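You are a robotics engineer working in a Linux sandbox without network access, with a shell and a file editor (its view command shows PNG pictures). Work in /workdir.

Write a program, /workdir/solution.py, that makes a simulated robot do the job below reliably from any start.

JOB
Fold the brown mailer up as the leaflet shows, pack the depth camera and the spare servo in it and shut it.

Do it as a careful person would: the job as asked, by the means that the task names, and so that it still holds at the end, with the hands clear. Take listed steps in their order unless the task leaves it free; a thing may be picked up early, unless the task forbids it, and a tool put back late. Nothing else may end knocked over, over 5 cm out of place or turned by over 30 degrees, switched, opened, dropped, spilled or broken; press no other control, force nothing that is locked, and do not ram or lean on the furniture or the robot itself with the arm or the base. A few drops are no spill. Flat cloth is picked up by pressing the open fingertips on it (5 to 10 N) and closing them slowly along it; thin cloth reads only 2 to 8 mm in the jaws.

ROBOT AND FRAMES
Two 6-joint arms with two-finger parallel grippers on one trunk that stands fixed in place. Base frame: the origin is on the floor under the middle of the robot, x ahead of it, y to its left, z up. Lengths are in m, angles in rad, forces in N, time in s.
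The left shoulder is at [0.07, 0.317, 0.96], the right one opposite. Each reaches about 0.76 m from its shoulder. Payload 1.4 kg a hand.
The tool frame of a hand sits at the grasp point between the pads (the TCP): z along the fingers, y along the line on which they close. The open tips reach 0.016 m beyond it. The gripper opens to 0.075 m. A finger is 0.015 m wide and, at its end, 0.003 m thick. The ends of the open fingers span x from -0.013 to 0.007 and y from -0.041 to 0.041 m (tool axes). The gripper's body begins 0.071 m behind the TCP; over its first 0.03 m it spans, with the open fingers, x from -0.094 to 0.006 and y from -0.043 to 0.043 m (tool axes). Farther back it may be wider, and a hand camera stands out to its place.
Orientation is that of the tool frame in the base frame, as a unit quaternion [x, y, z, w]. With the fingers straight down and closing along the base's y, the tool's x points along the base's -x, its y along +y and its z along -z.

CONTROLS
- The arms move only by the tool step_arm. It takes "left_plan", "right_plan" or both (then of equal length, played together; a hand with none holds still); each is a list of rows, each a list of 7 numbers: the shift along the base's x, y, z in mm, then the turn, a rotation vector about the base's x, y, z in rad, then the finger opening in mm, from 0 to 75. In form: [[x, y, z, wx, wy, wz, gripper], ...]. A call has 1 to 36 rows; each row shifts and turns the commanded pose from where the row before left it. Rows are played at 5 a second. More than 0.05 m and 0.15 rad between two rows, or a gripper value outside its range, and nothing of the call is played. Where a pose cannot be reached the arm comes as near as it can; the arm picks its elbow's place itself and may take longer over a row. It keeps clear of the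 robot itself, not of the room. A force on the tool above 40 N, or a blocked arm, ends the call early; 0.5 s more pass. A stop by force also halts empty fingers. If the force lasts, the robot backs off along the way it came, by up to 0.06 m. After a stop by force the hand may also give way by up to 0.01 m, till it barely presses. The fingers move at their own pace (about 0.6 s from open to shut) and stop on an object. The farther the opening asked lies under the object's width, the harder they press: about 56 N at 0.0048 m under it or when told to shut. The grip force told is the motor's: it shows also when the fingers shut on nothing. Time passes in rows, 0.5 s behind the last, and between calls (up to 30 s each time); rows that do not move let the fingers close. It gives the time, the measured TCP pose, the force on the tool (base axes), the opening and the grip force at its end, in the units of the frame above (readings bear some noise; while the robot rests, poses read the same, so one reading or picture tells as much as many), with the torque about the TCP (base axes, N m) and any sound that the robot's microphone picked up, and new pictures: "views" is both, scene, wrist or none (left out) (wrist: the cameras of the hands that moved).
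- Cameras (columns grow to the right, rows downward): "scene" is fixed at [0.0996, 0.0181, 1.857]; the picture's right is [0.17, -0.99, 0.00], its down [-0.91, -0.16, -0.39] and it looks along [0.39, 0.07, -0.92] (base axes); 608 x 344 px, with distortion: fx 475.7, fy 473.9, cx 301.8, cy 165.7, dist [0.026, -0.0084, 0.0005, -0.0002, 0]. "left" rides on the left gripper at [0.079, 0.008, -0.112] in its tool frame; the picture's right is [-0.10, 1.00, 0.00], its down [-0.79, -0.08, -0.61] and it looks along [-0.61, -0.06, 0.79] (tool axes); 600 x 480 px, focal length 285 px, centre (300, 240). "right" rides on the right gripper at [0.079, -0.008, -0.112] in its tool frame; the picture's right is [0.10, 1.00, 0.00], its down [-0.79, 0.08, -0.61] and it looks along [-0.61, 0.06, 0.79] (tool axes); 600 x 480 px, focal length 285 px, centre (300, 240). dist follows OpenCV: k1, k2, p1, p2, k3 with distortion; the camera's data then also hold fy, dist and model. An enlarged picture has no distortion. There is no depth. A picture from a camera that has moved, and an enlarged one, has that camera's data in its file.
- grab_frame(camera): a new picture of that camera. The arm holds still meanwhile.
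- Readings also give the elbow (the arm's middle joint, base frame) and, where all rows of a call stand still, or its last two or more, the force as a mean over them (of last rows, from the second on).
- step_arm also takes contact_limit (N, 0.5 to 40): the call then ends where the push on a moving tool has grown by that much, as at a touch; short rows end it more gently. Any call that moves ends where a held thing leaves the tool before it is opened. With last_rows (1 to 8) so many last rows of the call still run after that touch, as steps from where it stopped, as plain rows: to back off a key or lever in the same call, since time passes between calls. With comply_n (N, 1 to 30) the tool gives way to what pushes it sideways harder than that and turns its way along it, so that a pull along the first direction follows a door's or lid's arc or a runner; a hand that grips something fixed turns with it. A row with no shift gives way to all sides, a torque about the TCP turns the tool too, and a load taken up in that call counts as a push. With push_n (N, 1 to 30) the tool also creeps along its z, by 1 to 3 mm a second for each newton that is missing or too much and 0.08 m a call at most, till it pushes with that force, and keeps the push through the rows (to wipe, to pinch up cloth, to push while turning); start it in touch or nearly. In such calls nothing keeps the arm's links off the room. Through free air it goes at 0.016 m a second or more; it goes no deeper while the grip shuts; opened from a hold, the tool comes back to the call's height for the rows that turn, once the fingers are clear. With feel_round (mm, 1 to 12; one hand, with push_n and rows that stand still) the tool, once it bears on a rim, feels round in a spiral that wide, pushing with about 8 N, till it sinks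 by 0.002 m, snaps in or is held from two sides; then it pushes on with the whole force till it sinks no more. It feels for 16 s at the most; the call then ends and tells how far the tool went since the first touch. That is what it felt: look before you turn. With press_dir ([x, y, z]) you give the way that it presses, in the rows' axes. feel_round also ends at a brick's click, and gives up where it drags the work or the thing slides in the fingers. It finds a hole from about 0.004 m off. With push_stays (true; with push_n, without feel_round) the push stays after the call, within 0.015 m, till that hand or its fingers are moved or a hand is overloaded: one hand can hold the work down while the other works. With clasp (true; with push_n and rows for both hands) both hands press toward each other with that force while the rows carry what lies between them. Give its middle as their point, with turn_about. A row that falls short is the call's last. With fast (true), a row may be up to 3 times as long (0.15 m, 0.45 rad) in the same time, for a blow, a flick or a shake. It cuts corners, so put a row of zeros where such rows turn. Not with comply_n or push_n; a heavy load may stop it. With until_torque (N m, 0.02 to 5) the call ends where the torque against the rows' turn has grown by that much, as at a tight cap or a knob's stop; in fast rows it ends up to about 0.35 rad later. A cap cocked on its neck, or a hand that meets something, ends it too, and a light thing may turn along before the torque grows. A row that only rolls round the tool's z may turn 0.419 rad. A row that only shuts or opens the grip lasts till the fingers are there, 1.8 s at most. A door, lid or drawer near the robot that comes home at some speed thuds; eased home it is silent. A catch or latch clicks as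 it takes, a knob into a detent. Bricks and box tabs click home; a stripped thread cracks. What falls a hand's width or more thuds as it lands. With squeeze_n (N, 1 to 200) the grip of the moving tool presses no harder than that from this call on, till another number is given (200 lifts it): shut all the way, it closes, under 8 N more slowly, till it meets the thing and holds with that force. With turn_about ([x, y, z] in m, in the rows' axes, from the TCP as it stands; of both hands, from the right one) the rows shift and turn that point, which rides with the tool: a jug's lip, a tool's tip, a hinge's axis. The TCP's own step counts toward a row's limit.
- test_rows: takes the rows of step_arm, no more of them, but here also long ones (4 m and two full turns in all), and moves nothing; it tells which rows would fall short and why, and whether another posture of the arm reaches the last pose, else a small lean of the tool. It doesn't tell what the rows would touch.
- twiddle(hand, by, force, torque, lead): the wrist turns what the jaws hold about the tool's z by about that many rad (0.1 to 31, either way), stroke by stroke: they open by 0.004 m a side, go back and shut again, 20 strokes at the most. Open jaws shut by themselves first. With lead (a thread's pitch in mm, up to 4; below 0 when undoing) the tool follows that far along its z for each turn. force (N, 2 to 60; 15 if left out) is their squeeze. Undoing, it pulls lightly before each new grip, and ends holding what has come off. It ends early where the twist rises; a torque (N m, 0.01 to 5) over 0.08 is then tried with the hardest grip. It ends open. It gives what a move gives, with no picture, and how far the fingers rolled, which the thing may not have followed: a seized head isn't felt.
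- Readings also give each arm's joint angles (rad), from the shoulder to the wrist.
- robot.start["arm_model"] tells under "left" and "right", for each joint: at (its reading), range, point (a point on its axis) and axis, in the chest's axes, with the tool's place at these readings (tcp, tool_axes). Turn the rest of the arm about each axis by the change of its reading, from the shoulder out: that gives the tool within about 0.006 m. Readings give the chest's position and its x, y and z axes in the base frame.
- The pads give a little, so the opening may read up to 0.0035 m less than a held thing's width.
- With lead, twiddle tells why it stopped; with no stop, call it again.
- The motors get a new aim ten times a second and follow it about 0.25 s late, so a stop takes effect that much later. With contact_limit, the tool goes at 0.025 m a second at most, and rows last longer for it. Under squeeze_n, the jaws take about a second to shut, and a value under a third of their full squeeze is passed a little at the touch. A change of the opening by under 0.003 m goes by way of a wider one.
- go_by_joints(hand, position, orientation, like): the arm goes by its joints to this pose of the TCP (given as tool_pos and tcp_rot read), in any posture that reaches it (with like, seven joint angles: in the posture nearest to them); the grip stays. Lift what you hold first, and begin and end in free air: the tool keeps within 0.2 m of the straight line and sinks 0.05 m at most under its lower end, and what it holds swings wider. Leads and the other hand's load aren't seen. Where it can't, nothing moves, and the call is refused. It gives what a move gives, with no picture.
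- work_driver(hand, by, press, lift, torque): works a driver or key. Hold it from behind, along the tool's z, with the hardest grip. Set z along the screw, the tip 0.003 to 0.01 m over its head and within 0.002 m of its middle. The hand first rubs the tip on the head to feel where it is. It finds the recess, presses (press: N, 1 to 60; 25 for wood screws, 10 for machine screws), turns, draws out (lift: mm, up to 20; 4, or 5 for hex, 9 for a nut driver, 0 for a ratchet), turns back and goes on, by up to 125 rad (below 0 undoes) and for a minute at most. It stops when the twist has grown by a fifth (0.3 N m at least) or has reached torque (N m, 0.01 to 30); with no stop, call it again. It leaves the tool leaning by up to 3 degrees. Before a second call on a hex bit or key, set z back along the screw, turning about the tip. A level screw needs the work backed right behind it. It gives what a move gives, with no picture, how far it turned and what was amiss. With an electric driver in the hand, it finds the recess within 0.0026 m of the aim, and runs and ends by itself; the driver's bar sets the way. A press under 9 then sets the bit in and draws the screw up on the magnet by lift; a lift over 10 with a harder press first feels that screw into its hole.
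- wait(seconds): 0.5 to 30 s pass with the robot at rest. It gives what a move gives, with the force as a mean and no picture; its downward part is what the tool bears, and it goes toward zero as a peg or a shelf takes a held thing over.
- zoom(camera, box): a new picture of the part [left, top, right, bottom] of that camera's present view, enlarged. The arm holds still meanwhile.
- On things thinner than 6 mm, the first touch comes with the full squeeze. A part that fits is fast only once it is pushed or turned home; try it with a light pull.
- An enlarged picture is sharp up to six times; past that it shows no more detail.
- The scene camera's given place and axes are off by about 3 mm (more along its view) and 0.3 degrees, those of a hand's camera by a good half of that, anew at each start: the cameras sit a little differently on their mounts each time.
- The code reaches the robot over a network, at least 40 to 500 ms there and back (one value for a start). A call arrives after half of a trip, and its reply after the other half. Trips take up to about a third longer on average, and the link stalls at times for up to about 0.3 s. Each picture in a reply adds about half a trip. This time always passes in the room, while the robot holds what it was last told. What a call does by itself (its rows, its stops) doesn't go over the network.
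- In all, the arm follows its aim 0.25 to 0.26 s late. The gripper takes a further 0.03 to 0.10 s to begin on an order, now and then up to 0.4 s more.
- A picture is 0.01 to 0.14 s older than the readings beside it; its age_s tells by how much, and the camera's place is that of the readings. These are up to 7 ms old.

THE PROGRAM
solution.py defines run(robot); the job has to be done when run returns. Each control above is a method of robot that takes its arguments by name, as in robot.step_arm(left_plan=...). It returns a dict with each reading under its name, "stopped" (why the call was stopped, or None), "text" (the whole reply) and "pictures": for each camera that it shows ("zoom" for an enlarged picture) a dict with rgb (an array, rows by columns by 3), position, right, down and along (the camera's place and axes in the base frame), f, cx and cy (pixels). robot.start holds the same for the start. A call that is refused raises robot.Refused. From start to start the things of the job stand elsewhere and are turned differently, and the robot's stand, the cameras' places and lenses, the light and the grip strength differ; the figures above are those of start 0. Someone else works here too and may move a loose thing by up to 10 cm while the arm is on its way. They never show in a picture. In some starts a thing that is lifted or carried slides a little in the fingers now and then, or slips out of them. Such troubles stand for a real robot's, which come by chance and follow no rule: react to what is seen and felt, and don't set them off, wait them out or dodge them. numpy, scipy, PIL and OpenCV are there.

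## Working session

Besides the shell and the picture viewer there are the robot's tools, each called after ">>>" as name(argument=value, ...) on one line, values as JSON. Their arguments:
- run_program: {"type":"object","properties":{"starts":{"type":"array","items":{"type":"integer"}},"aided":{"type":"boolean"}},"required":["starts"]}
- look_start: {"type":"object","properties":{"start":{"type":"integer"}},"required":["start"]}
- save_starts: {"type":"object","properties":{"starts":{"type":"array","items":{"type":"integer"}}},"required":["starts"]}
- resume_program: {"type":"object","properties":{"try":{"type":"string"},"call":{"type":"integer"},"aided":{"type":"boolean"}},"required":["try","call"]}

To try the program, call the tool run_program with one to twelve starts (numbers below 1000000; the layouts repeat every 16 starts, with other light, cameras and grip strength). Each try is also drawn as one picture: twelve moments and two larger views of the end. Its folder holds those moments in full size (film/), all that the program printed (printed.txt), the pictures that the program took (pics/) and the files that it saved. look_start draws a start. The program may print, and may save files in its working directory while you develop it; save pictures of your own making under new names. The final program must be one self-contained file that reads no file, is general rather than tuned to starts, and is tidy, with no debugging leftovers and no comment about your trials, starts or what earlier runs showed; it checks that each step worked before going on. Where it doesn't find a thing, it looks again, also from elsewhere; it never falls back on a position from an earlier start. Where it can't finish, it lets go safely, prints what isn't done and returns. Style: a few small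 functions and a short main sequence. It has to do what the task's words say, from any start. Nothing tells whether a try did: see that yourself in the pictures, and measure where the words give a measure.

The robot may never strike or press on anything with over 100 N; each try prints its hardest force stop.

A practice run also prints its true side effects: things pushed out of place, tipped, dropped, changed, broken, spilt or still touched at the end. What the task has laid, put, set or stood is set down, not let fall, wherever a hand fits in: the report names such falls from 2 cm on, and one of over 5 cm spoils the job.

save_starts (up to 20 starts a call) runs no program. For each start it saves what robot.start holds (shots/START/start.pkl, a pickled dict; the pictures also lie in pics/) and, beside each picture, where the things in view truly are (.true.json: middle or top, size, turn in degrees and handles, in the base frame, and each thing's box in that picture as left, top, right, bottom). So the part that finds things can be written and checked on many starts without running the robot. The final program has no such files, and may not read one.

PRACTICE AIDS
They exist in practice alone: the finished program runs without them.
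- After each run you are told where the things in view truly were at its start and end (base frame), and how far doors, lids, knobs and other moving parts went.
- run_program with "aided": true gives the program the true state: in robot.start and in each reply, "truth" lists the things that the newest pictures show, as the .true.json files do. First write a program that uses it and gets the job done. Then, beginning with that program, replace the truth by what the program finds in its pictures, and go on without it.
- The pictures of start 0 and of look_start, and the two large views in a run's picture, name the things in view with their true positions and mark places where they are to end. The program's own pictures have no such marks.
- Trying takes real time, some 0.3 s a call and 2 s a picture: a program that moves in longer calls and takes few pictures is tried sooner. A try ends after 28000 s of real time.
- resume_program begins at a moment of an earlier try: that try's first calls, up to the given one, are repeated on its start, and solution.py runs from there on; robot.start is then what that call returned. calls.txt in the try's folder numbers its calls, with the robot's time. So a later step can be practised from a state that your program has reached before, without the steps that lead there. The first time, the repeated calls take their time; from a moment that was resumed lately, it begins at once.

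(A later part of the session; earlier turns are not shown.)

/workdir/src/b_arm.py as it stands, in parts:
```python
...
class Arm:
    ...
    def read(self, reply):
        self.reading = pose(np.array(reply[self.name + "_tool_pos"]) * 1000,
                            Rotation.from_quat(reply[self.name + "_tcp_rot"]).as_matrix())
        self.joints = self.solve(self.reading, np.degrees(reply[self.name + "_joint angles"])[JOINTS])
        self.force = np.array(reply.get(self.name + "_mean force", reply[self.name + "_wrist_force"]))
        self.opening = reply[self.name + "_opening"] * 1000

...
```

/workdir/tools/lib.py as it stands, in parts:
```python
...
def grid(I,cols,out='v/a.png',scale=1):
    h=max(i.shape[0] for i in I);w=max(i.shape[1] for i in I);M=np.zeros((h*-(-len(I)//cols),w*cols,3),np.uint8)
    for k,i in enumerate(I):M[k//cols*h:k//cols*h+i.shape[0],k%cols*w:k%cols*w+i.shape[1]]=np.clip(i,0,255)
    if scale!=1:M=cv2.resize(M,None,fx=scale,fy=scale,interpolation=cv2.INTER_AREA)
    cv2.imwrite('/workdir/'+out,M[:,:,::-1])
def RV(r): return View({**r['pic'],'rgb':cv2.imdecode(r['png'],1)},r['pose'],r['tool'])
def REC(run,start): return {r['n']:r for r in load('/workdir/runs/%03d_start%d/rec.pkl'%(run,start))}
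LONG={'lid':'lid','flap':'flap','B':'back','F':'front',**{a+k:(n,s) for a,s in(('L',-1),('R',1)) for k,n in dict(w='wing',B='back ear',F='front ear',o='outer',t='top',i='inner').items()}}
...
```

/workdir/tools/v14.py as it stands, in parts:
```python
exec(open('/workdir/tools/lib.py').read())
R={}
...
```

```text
truly, at the start (base frame, m): brown mailer middle [0.373, 0.109, 0.741], turned -85.0 degrees; depth camera middle [0.331, -0.229, 0.749], turned -71.0 degrees; brown mailer inside top [0.377, 0.11, 0.743], turned -85.0 degrees; spare servo middle [0.356, 0.376, 0.75], turned 146.0 degrees; brown mailer right front ear middle [0.302, 0.0, 0.741], turned to -0.0 degrees (shut 90.0, open 0.0); brown mailer right outer wall middle [0.383, -0.004, 0.741], turned to -0.0 degrees (shut 90.0, open 0.0); brown mailer front wall middle [0.292, 0.102, 0.741], turned to 0.0 degrees (shut 90.0, open 0.0); brown mailer right wall top middle [0.386, -0.038, 0.741], turned to -0.0 degrees (shut 90.0, open 0.0); brown mailer right inner wall middle [0.389, -0.071, 0.741], turned to -0.0 degrees (shut 90.0, open 0.0); brown mailer left front ear middle [0.284, 0.204, 0.741], turned to -0.0 degrees (shut 90.0, open 0.0); brown mailer right back ear middle [0.462, 0.014, 0.741], turned to 0.0 degrees (shut 90.0, open 0.0); brown mailer left wall top middle [0.36, 0.257, 0.741], turned to -0.0 degrees (shut 90.0, open 0.0); brown mailer left inner wall middle [0.357, 0.289, 0.741], turned to -0.0 degrees (shut 90.0, open 0.0); brown mailer left outer wall middle [0.363, 0.223, 0.741], turned to -0.0 degrees (shut 90.0, open 0.0); brown mailer back wall middle [0.455, 0.117, 0.741], turned to -0.0 degrees (shut 90.0, open 0.0); brown mailer left back ear middle [0.444, 0.219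, 0.741], turned to 0.0 degrees (shut 90.0, open 0.0)
truly, at the end (base frame, m): brown mailer middle [0.388, 0.013, 0.741], turned -143.0 degrees; brown mailer right wall top middle [0.324, -0.036, 0.803], turned to 89.9 degrees (shut 90.0, open 0.0); brown mailer left wall top middle [0.452, 0.062, 0.803], turned to 89.9 degrees (shut 90.0, open 0.0); brown mailer left front ear middle [0.433, 0.087, 0.772], turned to 89.4 degrees (shut 90.0, open 0.0); brown mailer right lid wing middle [0.333, -0.03, 0.778], turned to 94.5 degrees (shut 90.0, open 0.0); brown mailer back wall middle [0.419, -0.027, 0.772], turned to 91.3 degrees (shut 90.0, open 0.0); brown mailer right outer wall middle [0.322, -0.038, 0.772], turned to 89.5 degrees (shut 90.0, open 0.0); brown mailer right inner wall middle [0.327, -0.033, 0.773], turned to 89.4 degrees (shut 90.0, open 0.0); brown mailer front wall middle [0.355, 0.056, 0.772], turned to 85.3 degrees (shut 90.0, open 0.0); brown mailer tuck flap middle [0.358, 0.052, 0.772], turned to 88.6 degrees (shut 90.0, open 0.0); brown mailer lid middle [0.388, 0.013, 0.801], turned to 90.8 degrees (shut 90.0, open 0.0); brown mailer left lid wing middle [0.446, 0.056, 0.778], turned to 89.5 degrees (shut 90.0, open 0.0); brown mailer left outer wall middle [0.454, 0.064, 0.772], turned to 89.5 degrees (shut 90.0, open 0.0); brown mailer left inner wall middle [0.449, 0.059, 0.773], turned to 89.4 degrees (shut 90.0, open 0.0)
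truly, parts that move: brown mailer right front ear turns from 90 (shut) to 0 (open) degrees: -0 at the start, -27.9 to 167.2 on the way, 89.4 at the end; brown mailer right outer wall turns from 90 (shut) to 0 (open) degrees: -0 at the start, -0 to 91.2 on the way, 89.5 at the end; brown mailer front wall turns from 90 (shut) to 0 (open) degrees: 0 at the start, 0 to 147.1 on the way, 85.3 at the end; brown mailer right wall top turns from 90 (shut) to 0 (open) degrees: -0 at the start, -0.2 to 97.5 on the way, 89.9 at the end; brown mailer right inner wall turns from 90 (shut) to 0 (open) degrees: -0 at the start, -0.1 to 111.2 on the way, 89.4 at the end; brown mailer left front ear turns from 90 (shut) to 0 (open) degrees: -0 at the start, -27.9 to 166 on the way, 89.4 at the end; brown mailer right back ear turns from 90 (shut) to 0 (open) degrees: 0 at the start, -8.3 to 159.4 on the way, 89.5 at the end; brown mailer left wall top turns from 90 (shut) to 0 (open) degrees: -0 at the start, -0.1 to 98.2 on the way, 89.9 at the end
The mailer is folded, packed and shut.

start 104: the program ran to its end; ended at 1181 s after 498 calls; force stops 1, the hardest at 40 N; side effects: none; picture: runs/065_start104/film.png
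truly, at the start (base frame, m): brown mailer middle [0.409, 0.053, 0.741], turned -66.0 degrees; depth camera middle [0.537, -0.262, 0.749], turned -109.0 degrees; brown mailer inside top [0.413, 0.055, 0.743], turned -66.0 degrees; spare servo middle [0.528, 0.347, 0.75], turned -110.0 degrees; brown mailer left inner wall middle [0.334, 0.218, 0.741], turned to -0.0 degrees (shut 90.0, open 0.0); brown mailer left wall top middle [0.348, 0.188, 0.741], turned to -0.0 degrees (shut 90.0, open 0.0); brown mailer left outer wall middle [0.362, 0.157, 0.741], turned to -0.0 degrees (shut 90.0, open 0.0); brown mailer left back ear middle [0.44, 0.18, 0.741], turned to 0.0 degrees (shut 90.0, open 0.0); brown mailer left front ear middle [0.293, 0.113, 0.741], turned to -0.0 degrees (shut 90.0, open 0.0)
truly, at the end (base frame, m): brown mailer middle [0.408, 0.014, 0.741], turned -143.0 degrees; brown mailer left wall top middle [0.472, 0.063, 0.803], turned to 90.1 degrees (shut 90.0, open 0.0); brown mailer left front ear middle [0.452, 0.088, 0.773], turned to 89.4 degrees (shut 90.0, open 0.0); brown mailer right wall top middle [0.344, -0.035, 0.803], turned to 90.1 degrees (shut 90.0, open 0.0); brown mailer front wall middle [0.375, 0.058, 0.771], turned to 83.7 degrees (shut 90.0, open 0.0); brown mailer tuck flap middle [0.378, 0.053, 0.774], turned to 89.8 degrees (shut 90.0, open 0.0); brown mailer left lid wing middle [0.466, 0.057, 0.78], turned to 88.9 degrees (shut 90.0, open 0.0); brown mailer right lid wing middle [0.352, -0.029, 0.78], turned to 93.5 degrees (shut 90.0, open 0.0); brown mailer left outer wall middle [0.474, 0.065, 0.772], turned to 89.5 degrees (shut 90.0, open 0.0); brown mailer back wall middle [0.439, -0.026, 0.772], turned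 to 91.3 degrees (shut 90.0, open 0.0); brown mailer left inner wall middle [0.469, 0.06, 0.773], turned to 89.2 degrees (shut 90.0, open 0.0); brown mailer right outer wall middle [0.342, -0.037, 0.772], turned to 89.5 degrees (shut 90.0, open 0.0); brown mailer right inner wall middle [0.347, -0.032, 0.773], turned to 89.2 degrees (shut 90.0, open 0.0); brown mailer lid middle [0.408, 0.014, 0.802], turned to 89.3 degrees (shut 90.0, open 0.0)
truly, parts that move: brown mailer left inner wall turns from 90 (shut) to 0 (open) degrees: -0 at the start, -0.1 to 112.6 on the way, 89.2 at the end; brown mailer left wall top turns from 90 (shut) to 0 (open) degrees: -0 at the start, -0.1 to 98.3 on the way, 90.1 at the end; brown mailer left outer wall turns from 90 (shut) to 0 (open) degrees: -0 at the start, -0 to 90.7 on the way, 89.5 at the end; brown mailer left back ear turns from 90 (shut) to 0 (open) degrees: 0 at the start, -11 to 159.4 on the way, 89.5 at the end; brown mailer left front ear turns from 90 (shut) to 0 (open) degrees: -0 at the start, -30.5 to 165.4 on the way, 89.4 at the end; brown mailer right front ear turns from 90 (shut) to 0 (open) degrees: -0 at the start, -30.5 to 162.1 on the way, 89.4 at the end; brown mailer left lid wing turns from 90 (shut) to 0 (open) degrees: 0 at the start, -0.4 to 152.5 on the way, 88.9 at the end; brown mailer right inner wall turns from 90 (shut) to 0 (open) degrees: -0 at the start, -0 to 111.3 on the way, 89.2 at the end
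The mailer is folded, packed and shut.

start 105: the program ran to its end; ended at 1274 s after 509 calls; force stops 0; side effects: none; picture: runs/065_start105/film.png
truly, at the start (base frame, m): brown mailer middle [0.47, 0.111, 0.741], turned 102.0 degrees; depth camera middle [0.41, -0.228, 0.749], turned 41.0 degrees; brown mailer inside top [0.466, 0.111, 0.743], turned 102.0 degrees; spare servo middle [0.405, 0.412, 0.75], turned 31.0 degrees; brown mailer left lid wing middle [0.331, -0.015, 0.741], turned to 0.0 degrees (shut 90.0, open 0.0); brown mailer right back ear middle [0.37, 0.195, 0.741], turned to 0.0 degrees (shut 90.0, open 0.0); brown mailer right lid wing middle [0.292, 0.17, 0.741], turned to 0.0 degrees (shut 90.0, open 0.0); brown mailer tuck flap middle [0.236, 0.061, 0.741], turned to -0.0 degrees (shut 90.0, open 0.0); brown mailer lid middle [0.311, 0.077, 0.741], turned to -0.0 degrees (shut 90.0, open 0.0); brown mailer right wall top middle [0.439, 0.256, 0.741], turned to -0.0 degrees (shut 90.0, open 0.0); brown mailer right outer wall middle [0.446, 0.223, 0.741], turned to -0.0 degrees (shut 90.0, open 0.0); brown mailer right inner wall middle [0.432, 0.288, 0.741], turned to -0.0 degrees (shut 90.0, open 0.0); brown mailer left back ear middle [0.413, -0.006, 0.741], turned to 0.0 degrees (shut 90.0, open 0.0); brown mailer back wall middle [0.39, 0.094, 0.741], turned to -0.0 degrees (shut 90.0, open 0.0); brown mailer right front ear middle [0.527, 0.229, 0.741], turned to -0.0 degrees (shut 90.0, open 0.0); brown mailer left outer wall middle [0.494, 0.0, 0.741], turned to -0.0 degrees (shut 90.0, open 0.0)
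truly, at the end (base frame, m): brown mailer right wall top middle [0.345, -0.03, 0.802], turned to 91.5 degrees (shut 90.0, open 0.0); brown mailer left wall top middle [0.472, 0.068, 0.802], turned to 91.4 degrees (shut 90.0, open 0.0); brown mailer left front ear middle [0.453, 0.092, 0.772], turned to 89.4 degrees (shut 90.0, open 0.0); brown mailer front wall middle [0.376, 0.062, 0.772], turned to 85.8 degrees (shut 90.0, open 0.0); brown mailer tuck flap middle [0.379, 0.058, 0.771], turned to 88.1 degrees (shut 90.0, open 0.0); brown mailer right lid wing middle [0.353, -0.025, 0.778], turned to 93.1 degrees (shut 90.0, open 0.0); brown mailer back wall middle [0.439, -0.021, 0.772], turned to 91.3 degrees (shut 90.0, open 0.0); brown mailer right outer wall middle [0.342, -0.032, 0.772], turned to 89.5 degrees (shut 90.0, open 0.0); brown mailer left lid wing middle [0.467, 0.062, 0.778], turned to 89.0 degrees (shut 90.0, open 0.0); brown mailer right inner wall middle [0.348, -0.027, 0.773], turned to 87.8 degrees (shut 90.0, open 0.0); brown mailer left outer wall middle [0.475, 0.07, 0.772], turned to 89.5 degrees (shut 90.0, open 0.0); brown mailer left inner wall middle [0.469, 0.065, 0.773], turned to 87.9 degrees (shut 90.0, open 0.0); brown mailer lid middle [0.408, 0.019, 0.8], turned to 91.4 degrees (shut 90.0, open 0.0)
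truly, parts that move: brown mailer left lid wing turns from 90 (shut) to 0 (open) degrees: 0 at the start, 0 to 149.1 on the way, 89 at the end; brown mailer right back ear turns from 90 (shut) to 0 (open) degrees: 0 at the start, -10.9 to 158.6 on the way, 89.5 at the end; brown mailer right lid wing turns from 90 (shut) to 0 (open) degrees: 0 at the start, 0 to 163.6 on the way, 93.1 at the end; brown mailer tuck flap turns from 90 (shut) to 0 (open) degrees: -0 at the start, -0 to 112.9 on the way, 88.1 at the end; brown mailer lid turns from 90 (shut) to 0 (open) degrees: -0 at the start, -17.1 to 91.4 on the way, 91.4 at the end; brown mailer right wall top turns from 90 (shut) to 0 (open) degrees: -0 at the start, -0.1 to 98.6 on the way, 91.5 at the end; brown mailer right outer wall turns from 90 (shut) to 0 (open) degrees: -0 at the start, -0.2 to 91.4 on the way, 89.5 at the end; brown mailer right inner wall turns from 90 (shut) to 0 (open) degrees: -0 at the start, -0.1 to 109.8 on the way, 87.8 at the end
The mailer is folded, packed and shut.

start 106: the program ran to its end; ended at 1419 s after 585 calls; force stops 1, the hardest at 40 N; side effects: none; picture: runs/065_start106/film.png
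truly, at the start (base frame, m): brown mailer middle [0.469, -0.038, 0.741], turned 53.0 degrees; depth camera middle [0.36, -0.398, 0.749], turned 92.0 degrees; brown mailer inside top [0.466, -0.036, 0.743], turned 53.0 degrees; spare servo middle [0.381, 0.384, 0.75], turned 139.0 degrees; brown mailer left inner wall middle [0.36, -0.182, 0.741], turned to -0.0 degrees (shut 90.0, open 0.0); brown mailer left wall top middle [0.38, -0.156, 0.741], turned to -0.0 degrees (shut 90.0, open 0.0); brown mailer left outer wall middle [0.4, -0.129, 0.741], turned to -0.0 degrees (shut 90.0, open 0.0); brown mailer left back ear middle [0.343, -0.071, 0.741], turned to 0.0 degrees (shut 90.0, open 0.0); brown mailer left front ear middle [0.471, -0.169, 0.741], turned to -0.0 degrees (shut 90.0, open 0.0); brown mailer tuck flap middle [0.278, 0.106, 0.741], turned to -0.0 degrees (shut 90.0, open 0.0); brown mailer lid middle [0.339, 0.06, 0.741], turned to -0.0 degrees (shut 90.0, open 0.0); brown mailer left lid wing middle [0.283, -0.015, 0.741], turned to 0.0 degrees (shut 90.0, open 0.0); brown mailer back wall middle [0.403, 0.011, 0.741], turned to -0.0 degrees (shut 90.0, open 0.0); brown mailer front wall middle [0.534, -0.087, 0.741], turned to 0.0 degrees (shut 90.0, open 0.0); brown mailer right lid wing middle [0.396, 0.135, 0.741], turned to 0.0 degrees (shut 90.0, open 0.0); brown mailer right back ear middle [0.467, 0.092, 0.741], turned to 0.0 degrees (shut 90.0, open 0.0)
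truly, at the end (base frame, m): brown mailer middle [0.404, -0.001, 0.741], turned -147.0 degrees; depth camera middle [0.372, 0.01, 0.752], turned -145.0 degrees; spare servo middle [0.439, -0.003, 0.753], turned -148.0 degrees; brown mailer tuck flap middle [0.375, 0.044, 0.866], turned to 24.2 degrees (shut 90.0, open 0.0); brown mailer left lid wing middle [0.465, 0.038, 0.814], turned to 88.9 degrees (shut 90.0, open 0.0); brown mailer left front ear middle [0.453, 0.07, 0.773], turned to 89.5 degrees (shut 90.0, open 0.0); brown mailer left wall top middle [0.471, 0.043, 0.803], turned to 89.2 degrees (shut 90.0, open 0.0); brown mailer right lid wing middle [0.344, -0.041, 0.814], turned to 89.5 degrees (shut 90.0, open 0.0); brown mailer lid middle [0.412, -0.012, 0.832], turned to 57.1 degrees (shut 90.0, open 0.0); brown mailer right wall top middle [0.337, -0.044, 0.803], turned to 89.2 degrees (shut 90.0, open 0.0); brown mailer front wall middle [0.374, 0.045, 0.771], turned to 83.4 degrees (shut 90.0, open 0.0); brown mailer right back ear middle [0.354, -0.07, 0.772], turned to 89.4 degrees (shut 90.0, open 0.0); brown mailer left outer wall middle [0.474, 0.045, 0.772], turned to 89.5 degrees (shut 90.0, open 0.0); brown mailer back wall middle [0.433, -0.045, 0.772], turned to 87.2 degrees (shut 90.0, open 0.0); brown mailer right outer wall middle [0.334, -0.046, 0.772], turned to 89.5 degrees (shut 90.0, open 0.0); brown mailer right inner wall middle [0.34, -0.042, 0.773], turned to 90.1 degrees (shut 90.0, open 0.0)
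truly, parts that move: brown mailer left inner wall turns from 90 (shut) to 0 (open) degrees: -0 at the start, -0 to 111.7 on the way, 90.1 at the end; brown mailer left wall top turns from 90 (shut) to 0 (open) degrees: -0 at the start, -0.1 to 94.3 on the way, 89.2 at the end; brown mailer left outer wall turns from 90 (shut) to 0 (open) degrees: -0 at the start, -0 to 90.9 on the way, 89.5 at the end; brown mailer left back ear turns from 90 (shut) to 0 (open) degrees: 0 at the start, -13.7 to 160.5 on the way, 89.4 at the end; brown mailer left front ear turns from 90 (shut) to 0 (open) degrees: -0 at the start, -26.5 to 166.4 on the way, 89.5 at the end; brown mailer tuck flap turns from 90 (shut) to 0 (open) degrees: -0 at the start, -0.1 to 122.2 on the way, 24.2 at the end; brown mailer lid turns from 90 (shut) to 0 (open) degrees: -0 at the start, -22.4 to 92.1 on the way, 57.1 at the end; brown mailer left lid wing turns from 90 (shut) to 0 (open) degrees: 0 at the start, -0.3 to 158.1 on the way, 88.9 at the end
Not done: could not shut the lid (it doesn't stay as it should); the later steps are left undone.

start 107: the program ran to its end; ended at 1584 s after 619 calls; force stops 0; side effects: none; picture: runs/065_start107/film.png
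truly, at the start (base frame, m): brown mailer middle [0.416, -0.017, 0.741], turned -96.0 degrees; depth camera middle [0.358, -0.314, 0.749], turned -64.0 degrees; brown mailer inside top [0.42, -0.017, 0.743], turned -96.0 degrees; spare servo middle [0.383, 0.296, 0.75], turned 124.0 degrees; brown mailer right front ear middle [0.325, -0.11, 0.741], turned to -0.0 degrees (shut 90.0, open 0.0); brown mailer right wall top middle [0.401, -0.164, 0.741], turned to -0.0 degrees (shut 90.0, open 0.0); brown mailer right outer wall middle [0.404, -0.13, 0.741], turned to -0.0 degrees (shut 90.0, open 0.0); brown mailer right inner wall middle [0.397, -0.196, 0.741], turned to -0.0 degrees (shut 90.0, open 0.0); brown mailer front wall middle [0.335, -0.008, 0.741], turned to 0.0 degrees (shut 90.0, open 0.0); brown mailer left front ear middle [0.347, 0.094, 0.741], turned to -0.0 degrees (shut 90.0, open 0.0); brown mailer right back ear middle [0.486, -0.127, 0.741], turned to 0.0 degrees (shut 90.0, open 0.0); brown mailer back wall middle [0.498, -0.025, 0.741], turned to -0.0 degrees (shut 90.0, open 0.0); brown mailer left outer wall middle [0.429, 0.097, 0.741], turned to -0.0 degrees (shut 90.0, open 0.0); brown mailer left wall top middle [0.432, 0.13, 0.741], turned to -0.0 degrees (shut 90.0, open 0.0); brown mailer left inner wall middle [0.436, 0.163, 0.741], turned to -0.0 degrees (shut 90.0, open 0.0); brown mailer right lid wing middle [0.568, -0.128, 0.741], turned to 0.0 degrees (shut 90.0, open 0.0)
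truly, at the end (base frame, m): brown mailer middle [0.431, -0.009, 0.741], turned -144.0 degrees; spare servo middle [0.461, 0.005, 0.753], turned -141.0 degrees; brown mailer tuck flap middle [0.397, 0.039, 0.864], turned to 25.1 degrees (shut 90.0, open 0.0); brown mailer left lid wing middle [0.488, 0.037, 0.813], turned to 88.9 degrees (shut 90.0, open 0.0); brown mailer right lid wing middle [0.375, -0.045, 0.813], turned to 102.7 degrees (shut 90.0, open 0.0); brown mailer right wall top middle [0.366, -0.055, 0.803], turned to 87.7 degrees (shut 90.0, open 0.0); brown mailer left wall top middle [0.496, 0.038, 0.803], turned to 89.4 degrees (shut 90.0, open 0.0); brown mailer left front ear middle [0.478, 0.063, 0.772], turned to 89.4 degrees (shut 90.0, open 0.0); brown mailer lid middle [0.437, -0.016, 0.831], turned to 54.1 degrees (shut 90.0, open 0.0); brown mailer front wall middle [0.4, 0.035, 0.772], turned to 86.9 degrees (shut 90.0, open 0.0); brown mailer right outer wall middle [0.363, -0.057, 0.772], turned to 89.5 degrees (shut 90.0, open 0.0); brown mailer left outer wall middle [0.499, 0.04, 0.772], turned to 89.5 degrees (shut 90.0, open 0.0); brown mailer right inner wall middle [0.369, -0.053, 0.773], turned to 91.6 degrees (shut 90.0, open 0.0); brown mailer back wall middle [0.461, -0.05, 0.772], turned to 91.3 degrees (shut 90.0, open 0.0)
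truly, parts that move: brown mailer right front ear turns from 90 (shut) to 0 (open) degrees: -0 at the start, -13.4 to 163.9 on the way, 89.4 at the end; brown mailer right wall top turns from 90 (shut) to 0 (open) degrees: -0 at the start, -0.1 to 91.1 on the way, 87.7 at the end; brown mailer right outer wall turns from 90 (shut) to 0 (open) degrees: -0 at the start, -0.2 to 92.2 on the way, 89.5 at the end; brown mailer right inner wall turns from 90 (shut) to 0 (open) degrees: -0 at the start, -0 to 114.7 on the way, 91.6 at the end; brown mailer front wall turns from 90 (shut) to 0 (open) degrees: 0 at the start, 0 to 141.3 on the way, 86.9 at the end; brown mailer left front ear turns from 90 (shut) to 0 (open) degrees: -0 at the start, -13.4 to 163.8 on the way, 89.4 at the end; brown mailer right back ear turns from 90 (shut) to 0 (open) degrees: 0 at the start, -6.7 to 155.9 on the way, 89.5 at the end; brown mailer back wall turns from 90 (shut) to 0 (open) degrees: -0 at the start, -0.2 to 139.1 on the way, 91.3 at the end
Not done: could not shut the lid (it doesn't stay as it should); the later steps are left undone.

start 108: the program ran to its end; ended at 1298 s after 531 calls; force stops 0; side effects: none; picture: runs/065_start108/film.png
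truly, at the start (base frame, m): brown mailer middle [0.265, -0.025, 0.741], turned -59.0 degrees; depth camera middle [0.25, -0.295, 0.749], turned 146.0 degrees; brown mailer inside top [0.268, -0.023, 0.743], turned -59.0 degrees; spare servo middle [0.403, 0.331, 0.75], turned -124.0 degrees; brown mailer right inner wall middle [0.357, -0.18, 0.741], turned to -0.0 degrees (shut 90.0, open 0.0); brown mailer right wall top middle [0.341, -0.152, 0.741], turned to -0.0 degrees (shut 90.0, open 0.0); brown mailer right outer wall middle [0.323, -0.123, 0.741], turned to -0.0 degrees (shut 90.0, open 0.0); brown mailer right front ear middle [0.248, -0.154, 0.741], turned to -0.0 degrees (shut 90.0, open 0.0); brown mailer left back ear middle [0.281, 0.104, 0.741], turned to 0.0 degrees (shut 90.0, open 0.0); brown mailer right back ear middle [0.386, -0.072, 0.741], turned to 0.0 degrees (shut 90.0, open 0.0); brown mailer left lid wing middle [0.356, 0.139, 0.741], turned to 0.0 degrees (shut 90.0, open 0.0); brown mailer left outer wall middle [0.206, 0.073, 0.741], turned to -0.0 degrees (shut 90.0, open 0.0); brown mailer left wall top middle [0.189, 0.102, 0.741], turned to -0.0 degrees (shut 90.0, open 0.0); brown mailer back wall middle [0.335, 0.017, 0.741], turned to -0.0 degrees (shut 90.0, open 0.0); brown mailer left inner wall middle [0.172, 0.13, 0.741], turned to -0.0 degrees (shut 90.0, open 0.0); brown mailer lid middle [0.404, 0.058, 0.741], turned to -0.0 degrees (shut 90.0, open 0.0)
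truly, at the end (base frame, m): brown mailer middle [0.397, 0.01, 0.741], turned -144.0 degrees; brown mailer right wall top middle [0.333, -0.038, 0.802], turned to 90.7 degrees (shut 90.0, open 0.0); brown mailer left wall top middle [0.462, 0.057, 0.802], turned to 90.6 degrees (shut 90.0, open 0.0); brown mailer left front ear middle [0.444, 0.081, 0.772], turned to 89.4 degrees (shut 90.0, open 0.0); brown mailer front wall middle [0.366, 0.052, 0.772], turned to 87.4 degrees (shut 90.0, open 0.0); brown mailer right lid wing middle [0.341, -0.033, 0.778], turned to 92.5 degrees (shut 90.0, open 0.0); brown mailer tuck flap middle [0.369, 0.049, 0.772], turned to 88.5 degrees (shut 90.0, open 0.0); brown mailer back wall middle [0.427, -0.031, 0.772], turned to 91.3 degrees (shut 90.0, open 0.0); brown mailer right outer wall middle [0.33, -0.039, 0.772], turned to 89.5 degrees (shut 90.0, open 0.0); brown mailer left lid wing middle [0.457, 0.051, 0.778], turned to 89.0 degrees (shut 90.0, open 0.0); brown mailer right inner wall middle [0.336, -0.035, 0.773], turned to 88.6 degrees (shut 90.0, open 0.0); brown mailer left outer wall middle [0.465, 0.059, 0.772], turned to 89.5 degrees (shut 90.0, open 0.0); brown mailer left inner wall middle [0.459, 0.055, 0.773], turned to 88.7 degrees (shut 90.0, open 0.0); brown mailer lid middle [0.398, 0.01, 0.801], turned to 91.0 degrees (shut 90.0, open 0.0); leaflet middle [0.724, 0.075, 0.873], turned -94.0 degrees; duct tape middle [0.715, -0.4, 0.764], turned -90.0 degrees
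truly, parts that move: brown mailer right inner wall turns from 90 (shut) to 0 (open) degrees: -0 at the start, -0 to 110.8 on the way, 88.6 at the end; brown mailer right wall top turns from 90 (shut) to 0 (open) degrees: -0 at the start, -0.1 to 94.9 on the way, 90.7 at the end; brown mailer right outer wall turns from 90 (shut) to 0 (open) degrees: -0 at the start, -0 to 91.4 on the way, 89.5 at the end; brown mailer right front ear turns from 90 (shut) to 0 (open) degrees: -0 at the start, -25.9 to 170.5 on the way, 89.4 at the end; brown mailer left back ear turns from 90 (shut) to 0 (open) degrees: 0 at the start, -10.8 to 156.6 on the way, 89.5 at the end; brown mailer right back ear turns from 90 (shut) to 0 (open) degrees: 0 at the start, -10.8 to 157.3 on the way, 89.5 at the end; brown mailer left lid wing turns from 90 (shut) to 0 (open) degrees: 0 at the start, -0.1 to 164.3 on the way, 89 at the end; brown mailer left outer wall turns from 90 (shut) to 0 (open) degrees: -0 at the start, -0 to 90.7 on the way, 89.5 at the end
The mailer is folded, packed and shut.

start 109: the program ran to its end; ended at 286 s after 177 calls; force stops 0; side effects: none; picture: runs/065_start109/film.png
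truly, at the start (base frame, m): brown mailer middle [0.406, 0.044, 0.741], turned -89.0 degrees; depth camera middle [0.596, -0.142, 0.749], turned 156.0 degrees; brown mailer inside top [0.41, 0.044, 0.743], turned -89.0 degrees; spare servo middle [0.51, 0.295, 0.75], turned 0.0 degrees; brown mailer right inner wall middle [0.409, -0.137, 0.741], turned to -0.0 degrees (shut 90.0, open 0.0); brown mailer left inner wall middle [0.402, 0.225, 0.741], turned to -0.0 degrees (shut 90.0, open 0.0); brown mailer right wall top middle [0.408, -0.104, 0.741], turned to -0.0 degrees (shut 90.0, open 0.0); brown mailer left wall top middle [0.403, 0.192, 0.741], turned to -0.0 degrees (shut 90.0, open 0.0); brown mailer right front ear middle [0.327, -0.06, 0.741], turned to -0.0 degrees (shut 90.0, open 0.0); brown mailer right outer wall middle [0.408, -0.07, 0.741], turned to -0.0 degrees (shut 90.0, open 0.0)
truly, at the end (base frame, m): brown mailer middle [0.406, 0.044, 0.741], turned -89.0 degrees; depth camera middle [0.663, -0.099, 0.749], turned 146.0 degrees; brown mailer inside top [0.41, 0.044, 0.743], turned -89.0 degrees; spare servo middle [0.38, 0.399, 0.75], turned -88.0 degrees; brown mailer left inner wall middle [0.402, 0.225, 0.741], turned to -0.0 degrees (shut 90.0, open 0.0); brown mailer left wall top middle [0.403, 0.192, 0.741], turned to -0.0 degrees (shut 90.0, open 0.0); brown mailer left front ear middle [0.323, 0.145, 0.741], turned to -0.0 degrees (shut 90.0, open 0.0); brown mailer left outer wall middle [0.404, 0.158, 0.741], turned to -0.0 degrees (shut 90.0, open 0.0); brown mailer left back ear middle [0.484, 0.148, 0.741], turned to 0.0 degrees (shut 90.0, open 0.0); brown mailer front wall middle [0.324, 0.042, 0.741], turned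 to 0.0 degrees (shut 90.0, open 0.0); brown mailer back wall middle [0.488, 0.045, 0.741], turned to -0.0 degrees (shut 90.0, open 0.0); brown mailer left lid wing middle [0.566, 0.141, 0.741], turned to 0.0 degrees (shut 90.0, open 0.0); brown mailer right inner wall middle [0.409, -0.137, 0.741], turned to -0.0 degrees (shut 90.0, open 0.0); brown mailer right front ear middle [0.327, -0.06, 0.741], turned to -0.0 degrees (shut 90.0, open 0.0); brown mailer lid middle [0.568, 0.047, 0.741], turned to -0.0 degrees (shut 90.0, open 0.0); brown mailer right wall top middle [0.408, -0.104, 0.741], turned to -0.0 degrees (shut 90.0, open 0.0)
truly, parts that move: brown mailer right inner wall turns from 90 (shut) to 0 (open) degrees: -0 at the start, -0 to -0 on the way, -0 at the end; brown mailer left inner wall turns from 90 (shut) to 0 (open) degrees: -0 at the start, -0 to -0 on the way, -0 at the end; brown mailer right wall top turns from 90 (shut) to 0 (open) degrees: -0 at the start, -0 to -0 on the way, -0 at the end; brown mailer left wall top turns from 90 (shut) to 0 (open) degrees: -0 at the start, -0 to -0 on the way, -0 at the end; brown mailer right front ear turns from 90 (shut) to 0 (open) degrees: -0 at the start, -0 to -0 on the way, -0 at the end; brown mailer right outer wall turns from 90 (shut) to 0 (open) degrees: -0 at the start, -0 to -0 on the way, -0 at the end; brown mailer left front ear turns from 90 (shut) to 0 (open) degrees: -0 at the start, -0 to -0 on the way, -0 at the end; brown mailer left outer wall turns from 90 (shut) to 0 (open) degrees: -0 at the start, -0 to -0 on the way, -0 at the end
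Not done: could not make room for folding (the depth camera is nowhere to be seen); the later steps are left undone.

start 110: the program ran to its end; ended at 1344 s after 481 calls; force stops 0; side effects: none; picture: runs/065_start110/film.png
truly, at the start (base frame, m): brown mailer middle [0.487, -0.075, 0.741], turned -61.0 degrees; depth camera middle [0.5, -0.307, 0.749], turned -165.0 degrees; brown mailer inside top [0.491, -0.073, 0.743], turned -61.0 degrees; spare servo middle [0.533, 0.204, 0.75], turned -19.0 degrees; brown mailer left inner wall middle [0.4, 0.084, 0.741], turned to -0.0 degrees (shut 90.0, open 0.0); brown mailer left wall top middle [0.416, 0.055, 0.741], turned to -0.0 degrees (shut 90.0, open 0.0); brown mailer left front ear middle [0.367, -0.024, 0.741], turned to -0.0 degrees (shut 90.0, open 0.0); brown mailer left outer wall middle [0.432, 0.025, 0.741], turned to -0.0 degrees (shut 90.0, open 0.0); brown mailer left back ear middle [0.509, 0.054, 0.741], turned to 0.0 degrees (shut 90.0, open 0.0); brown mailer front wall middle [0.416, -0.114, 0.741], turned to 0.0 degrees (shut 90.0, open 0.0); brown mailer back wall middle [0.559, -0.035, 0.741], turned to -0.0 degrees (shut 90.0, open 0.0); brown mailer left lid wing middle [0.584, 0.086, 0.741], turned to 0.0 degrees (shut 90.0, open 0.0); brown mailer right front ear middle [0.466, -0.203, 0.741], turned to -0.0 degrees (shut 90.0, open 0.0); brown mailer lid middle [0.63, 0.004, 0.741], turned to -0.0 degrees (shut 90.0, open 0.0); brown mailer right outer wall middle [0.542, -0.175, 0.741], turned to -0.0 degrees (shut 90.0, open 0.0); brown mailer right back ear middle [0.607, -0.126, 0.741], turned to 0.0 degrees (shut 90.0, open 0.0)
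truly, at the end (base frame, m): brown mailer right wall top middle [0.349, -0.035, 0.802], turned to 92.0 degrees (shut 90.0, open 0.0); brown mailer left wall top middle [0.476, 0.064, 0.802], turned to 91.9 degrees (shut 90.0, open 0.0); brown mailer left front ear middle [0.456, 0.089, 0.772], turned to 89.4 degrees (shut 90.0, open 0.0); brown mailer front wall middle [0.379, 0.057, 0.772], turned to 84.8 degrees (shut 90.0, open 0.0); brown mailer tuck flap middle [0.382, 0.053, 0.772], turned to 88.7 degrees (shut 90.0, open 0.0); brown mailer right lid wing middle [0.358, -0.03, 0.779], turned to 95.5 degrees (shut 90.0, open 0.0); brown mailer left lid wing middle [0.47, 0.058, 0.779], turned to 89.0 degrees (shut 90.0, open 0.0); brown mailer right outer wall middle [0.347, -0.037, 0.772], turned to 89.5 degrees (shut 90.0, open 0.0); brown mailer left outer wall middle [0.478, 0.066, 0.772], turned to 89.5 degrees (shut 90.0, open 0.0); brown mailer right inner wall middle [0.352, -0.033, 0.773], turned to 87.4 degrees (shut 90.0, open 0.0); brown mailer left inner wall middle [0.473, 0.061, 0.773], turned to 87.4 degrees (shut 90.0, open 0.0); brown mailer lid middle [0.413, 0.014, 0.801], turned to 90.7 degrees (shut 90.0, open 0.0); brown mailer back wall middle [0.444, -0.026, 0.772], turned to 91.3 degrees (shut 90.0, open 0.0)
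truly, parts that move: brown mailer left inner wall turns from 90 (shut) to 0 (open) degrees: -0 at the start, -0 to 111.8 on the way, 87.4 at the end; brown mailer left wall top turns from 90 (shut) to 0 (open) degrees: -0 at the start, -0 to 98.2 on the way, 91.9 at the end; brown mailer left front ear turns from 90 (shut) to 0 (open) degrees: -0 at the start, -29.1 to 171.8 on the way, 89.4 at the end; brown mailer left outer wall turns from 90 (shut) to 0 (open) degrees: -0 at the start, -1 to 90.9 on the way, 89.5 at the end; brown mailer left back ear turns from 90 (shut) to 0 (open) degrees: 0 at the start, -11.8 to 160.6 on the way, 89.5 at the end; brown mailer front wall turns from 90 (shut) to 0 (open) degrees: 0 at the start, 0 to 147.4 on the way, 84.8 at the end; brown mailer back wall turns from 90 (shut) to 0 (open) degrees: -0 at the start, -0.1 to 141.9 on the way, 91.3 at the end; brown mailer left lid wing turns from 90 (shut) to 0 (open) degrees: 0 at the start, -0.4 to 150.3 on the way, 89 at the end
The mailer is folded, packed and shut.

start 111: the program ran to its end; ended at 1251 s after 485 calls; force stops 1, the hardest at 40 N; side effects: none; picture: runs/065_start111/film.png
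truly, at the start (base frame, m): brown mailer middle [0.535, 0.149, 0.741], turned 121.0 degrees; depth camera middle [0.485, -0.153, 0.749], turned -179.0 degrees; brown mailer inside top [0.531, 0.147, 0.743], turned 121.0 degrees; spare servo middle [0.435, 0.474, 0.75], turned -7.0 degrees; brown mailer right lid wing middle [0.347, 0.147, 0.741], turned to 0.0 degrees (shut 90.0, open 0.0); brown mailer right back ear middle [0.413, 0.196, 0.741], turned to 0.0 degrees (shut 90.0, open 0.0); brown mailer right inner wall middle [0.443, 0.304, 0.741], turned to -0.0 degrees (shut 90.0, open 0.0); brown mailer right wall top middle [0.459, 0.276, 0.741], turned to -0.0 degrees (shut 90.0, open 0.0); brown mailer right outer wall middle [0.477, 0.247, 0.741], turned to -0.0 degrees (shut 90.0, open 0.0); brown mailer lid middle [0.395, 0.066, 0.741], turned to -0.0 degrees (shut 90.0, open 0.0); brown mailer back wall middle [0.464, 0.107, 0.741], turned to -0.0 degrees (shut 90.0, open 0.0); brown mailer tuck flap middle [0.329, 0.027, 0.741], turned to -0.0 degrees (shut 90.0, open 0.0); brown mailer right front ear middle [0.552, 0.278, 0.741], turned to -0.0 degrees (shut 90.0, open 0.0); brown mailer left lid wing middle [0.443, -0.015, 0.741], turned to 0.0 degrees (shut 90.0, open 0.0); brown mailer left back ear middle [0.517, 0.019, 0.741], turned to 0.0 degrees (shut 90.0, open 0.0); brown mailer front wall middle [0.605, 0.19, 0.741], turned to 0.0 degrees (shut 90.0, open 0.0)
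truly, at the end (base frame, m): brown mailer right wall top middle [0.328, -0.032, 0.802], turned to 91.8 degrees (shut 90.0, open 0.0); brown mailer left wall top middle [0.455, 0.065, 0.802], turned to 91.8 degrees (shut 90.0, open 0.0); brown mailer left front ear middle [0.436, 0.09, 0.772], turned to 89.4 degrees (shut 90.0, open 0.0); brown mailer front wall middle [0.359, 0.059, 0.772], turned to 85.5 degrees (shut 90.0, open 0.0); brown mailer tuck flap middle [0.362, 0.055, 0.772], turned to 88.7 degrees (shut 90.0, open 0.0); brown mailer right lid wing middle [0.336, -0.027, 0.778], turned to 93.4 degrees (shut 90.0, open 0.0); brown mailer left lid wing middle [0.45, 0.06, 0.779], turned to 89.0 degrees (shut 90.0, open 0.0); brown mailer back wall middle [0.423, -0.024, 0.772], turned to 91.3 degrees (shut 90.0, open 0.0); brown mailer right outer wall middle [0.325, -0.034, 0.772], turned to 89.5 degrees (shut 90.0, open 0.0); brown mailer left outer wall middle [0.458, 0.067, 0.772], turned to 89.5 degrees (shut 90.0, open 0.0); brown mailer right inner wall middle [0.331, -0.03, 0.773], turned to 87.5 degrees (shut 90.0, open 0.0); brown mailer left inner wall middle [0.452, 0.063, 0.773], turned to 87.5 degrees (shut 90.0, open 0.0); brown mailer lid middle [0.392, 0.016, 0.801], turned to 90.7 degrees (shut 90.0, open 0.0)
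truly, parts that move: brown mailer right lid wing turns from 90 (shut) to 0 (open) degrees: 0 at the start, 0 to 159.6 on the way, 93.4 at the end; brown mailer right back ear turns from 90 (shut) to 0 (open) degrees: 0 at the start, -11.6 to 159.8 on the way, 89.5 at the end; brown mailer right inner wall turns from 90 (shut) to 0 (open) degrees: -0 at the start, -0.1 to 112.4 on the way, 87.5 at the end; brown mailer right wall top turns from 90 (shut) to 0 (open) degrees: -0 at the start, -0.1 to 98.2 on the way, 91.8 at the end; brown mailer right outer wall turns from 90 (shut) to 0 (open) degrees: -0 at the start, -0 to 91.3 on the way, 89.5 at the end; brown mailer lid turns from 90 (shut) to 0 (open) degrees: -0 at the start, -17 to 90.7 on the way, 90.7 at the end; brown mailer back wall turns from 90 (shut) to 0 (open) degrees: -0 at the start, -0.2 to 141.7 on the way, 91.3 at the end; brown mailer tuck flap turns from 90 (shut) to 0 (open) degrees: -0 at the start, -0 to 114.4 on the way, 88.7 at the end
The mailer is folded, packed and shut.
```

```bash
cd /workdir; ls runs/065_start106 runs/065_start106/film; ls runs/065_start106/pics | tail -30; tail -130 runs/065_start106/calls.txt | cut -c1-140 | head -60
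```

```text
runs/065_start106:
calls.txt
film
film.png
pics
printed.txt
solution.py

runs/065_start106/film:
00_0s.png
01_53s.png
02_94s.png
03_153s.png
04_227s.png
05_331s.png
06_465s.png
07_655s.png
08_851s.png
09_1048s.png
10_1226s.png
11_1419s.png
531_right.json
531_right.png
548_left.json
548_left.png
549_right.json
549_right.png
566_left.json
566_left.png
567_right.json
567_right.png
583_left.json
583_left.png
584_right.json
584_right.png
594_left.json
594_left.png
595_right.json
595_right.png
611_left.json
611_left.png
612_right.json
612_right.png
622_left.json
622_left.png
623_right.json
623_right.png
639_left.json
639_left.png
640_right.json
640_right.png
456 1080.0 s step_arm
457 1080.1 s grab_frame
458 1080.3 s grab_frame
459 1085.8 s step_arm
460 1087.4 s step_arm
461 1089.2 s step_arm
462 1090.9 s step_arm
463 1092.9 s step_arm
464 1094.6 s step_arm
465 1096.6 s step_arm
466 1104.5 s step_arm
467 1109.8 s step_arm
468 1112.7 s step_arm
469 1114.3 s step_arm
470 1115.5 s step_arm
471 1119.5 s step_arm
472 1120.4 s step_arm
473 1122.4 s step_arm
474 1125.1 s step_arm
475 1128.8 s step_arm
476 1128.9 s grab_frame
477 1129.1 s grab_frame
478 1136.0 s step_arm
479 1138.6 s step_arm
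480 1144.6 s step_arm
481 1147.9 s step_arm
482 1151.0 s step_arm
483 1153.3 s step_arm
484 1155.6 s step_arm
485 1157.0 s step_arm
486 1159.8 s step_arm
487 1162.0 s step_arm
488 1163.2 s step_arm
489 1164.5 s step_arm
490 1171.6 s step_arm
491 1174.8 s step_arm
492 1177.7 s step_arm
493 1177.8 s grab_frame
494 1178.0 s grab_frame
495 1188.0 s step_arm
496 1190.0 s step_arm
497 1195.2 s step_arm
498 1197.3 s step_arm
499 1199.3 s step_arm
500 1201.4 s step_arm
501 1203.9 s step_arm
502 1205.3 s step_arm
503 1208.2 s step_arm
504 1210.2 s step_arm
505 1211.5 s step_arm
506 1212.7 s step_arm
507 1219.8 s step_arm
508 1223.1 s step_arm
509 1225.9 s step_arm
510 1226.0 s grab_frame
511 1226.2 s grab_frame
512 1234.8 s step_arm
513 1237.1 s step_arm
514 1242.3 s step_arm
515 1244.5 s step_arm
```

View /workdir/runs/065_start106/film.png

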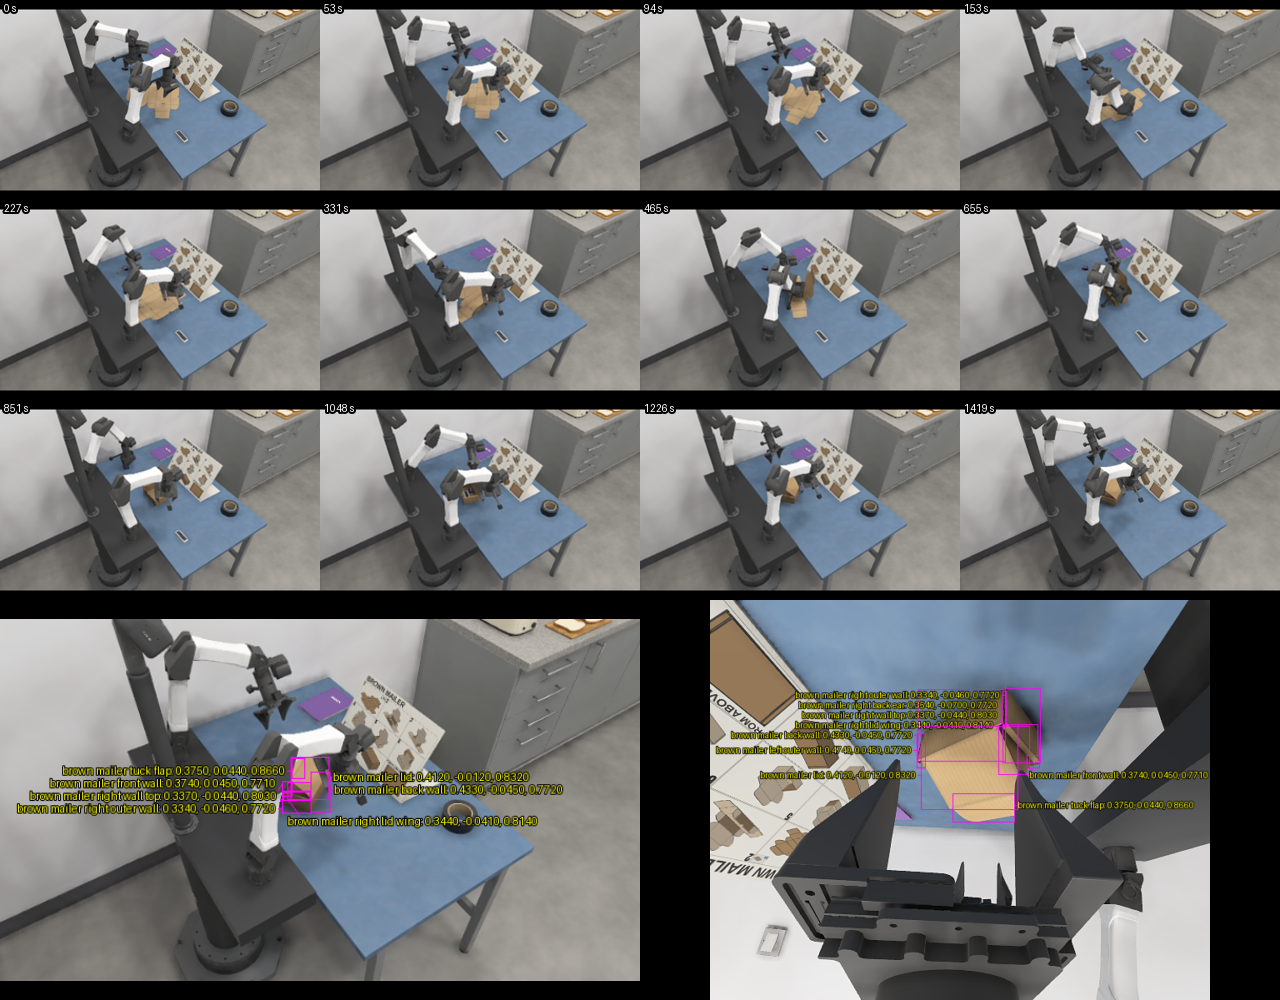

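```bash
cd /workdir && cat > tools/pp.py <<'E'
import sys
exec(open('/workdir/tools/lib.py').read())
# pp.py RUN START first last  (index of pictures, negative from the end)
d='/workdir/runs/%03d_start%d/'%(int(sys.argv[1]),int(sys.argv[2]))
F=sorted(glob.glob(d+'pics/*.png'));F=[f for f in F if not f.split('/')[-1].startswith('000')]
C=[l.split()[0] for l in open(d+'calls.txt') if 'grab' in l]
print(len(F),len(C))
I=[]
for f,c in list(zip(F[::-1],C[::-1]))[::-1][int(sys.argv[3]):int(sys.argv[4]) or None]:
    im=cv2.imread(f)[:330,100:500,::-1].copy();cv2.putText(im,c+' '+f.split('_')[-1][:1],(4,16),0,.55,(255,255,0),2);I.append(im)
grid(I,4)
E
python3 tools/pp.py 65 106 -16 -4; cp v/a.png v/b.png; grep -n grab runs/065_start107/calls.txt | tail -26 | awk '{printf "%s ", $1}'; python3 tools/pp.py 65 107 -22 -6
```

```text
120 120
424:424 439:439 440:440 443:443 462:462 463:463 481:481 482:482 500:500 501:501 517:517 518:518 527:527 528:528 537:537 538:538 547:547 548:548 564:564 565:565 581:581 582:582 598:598 599:599 615:615 616:616 132 132
```

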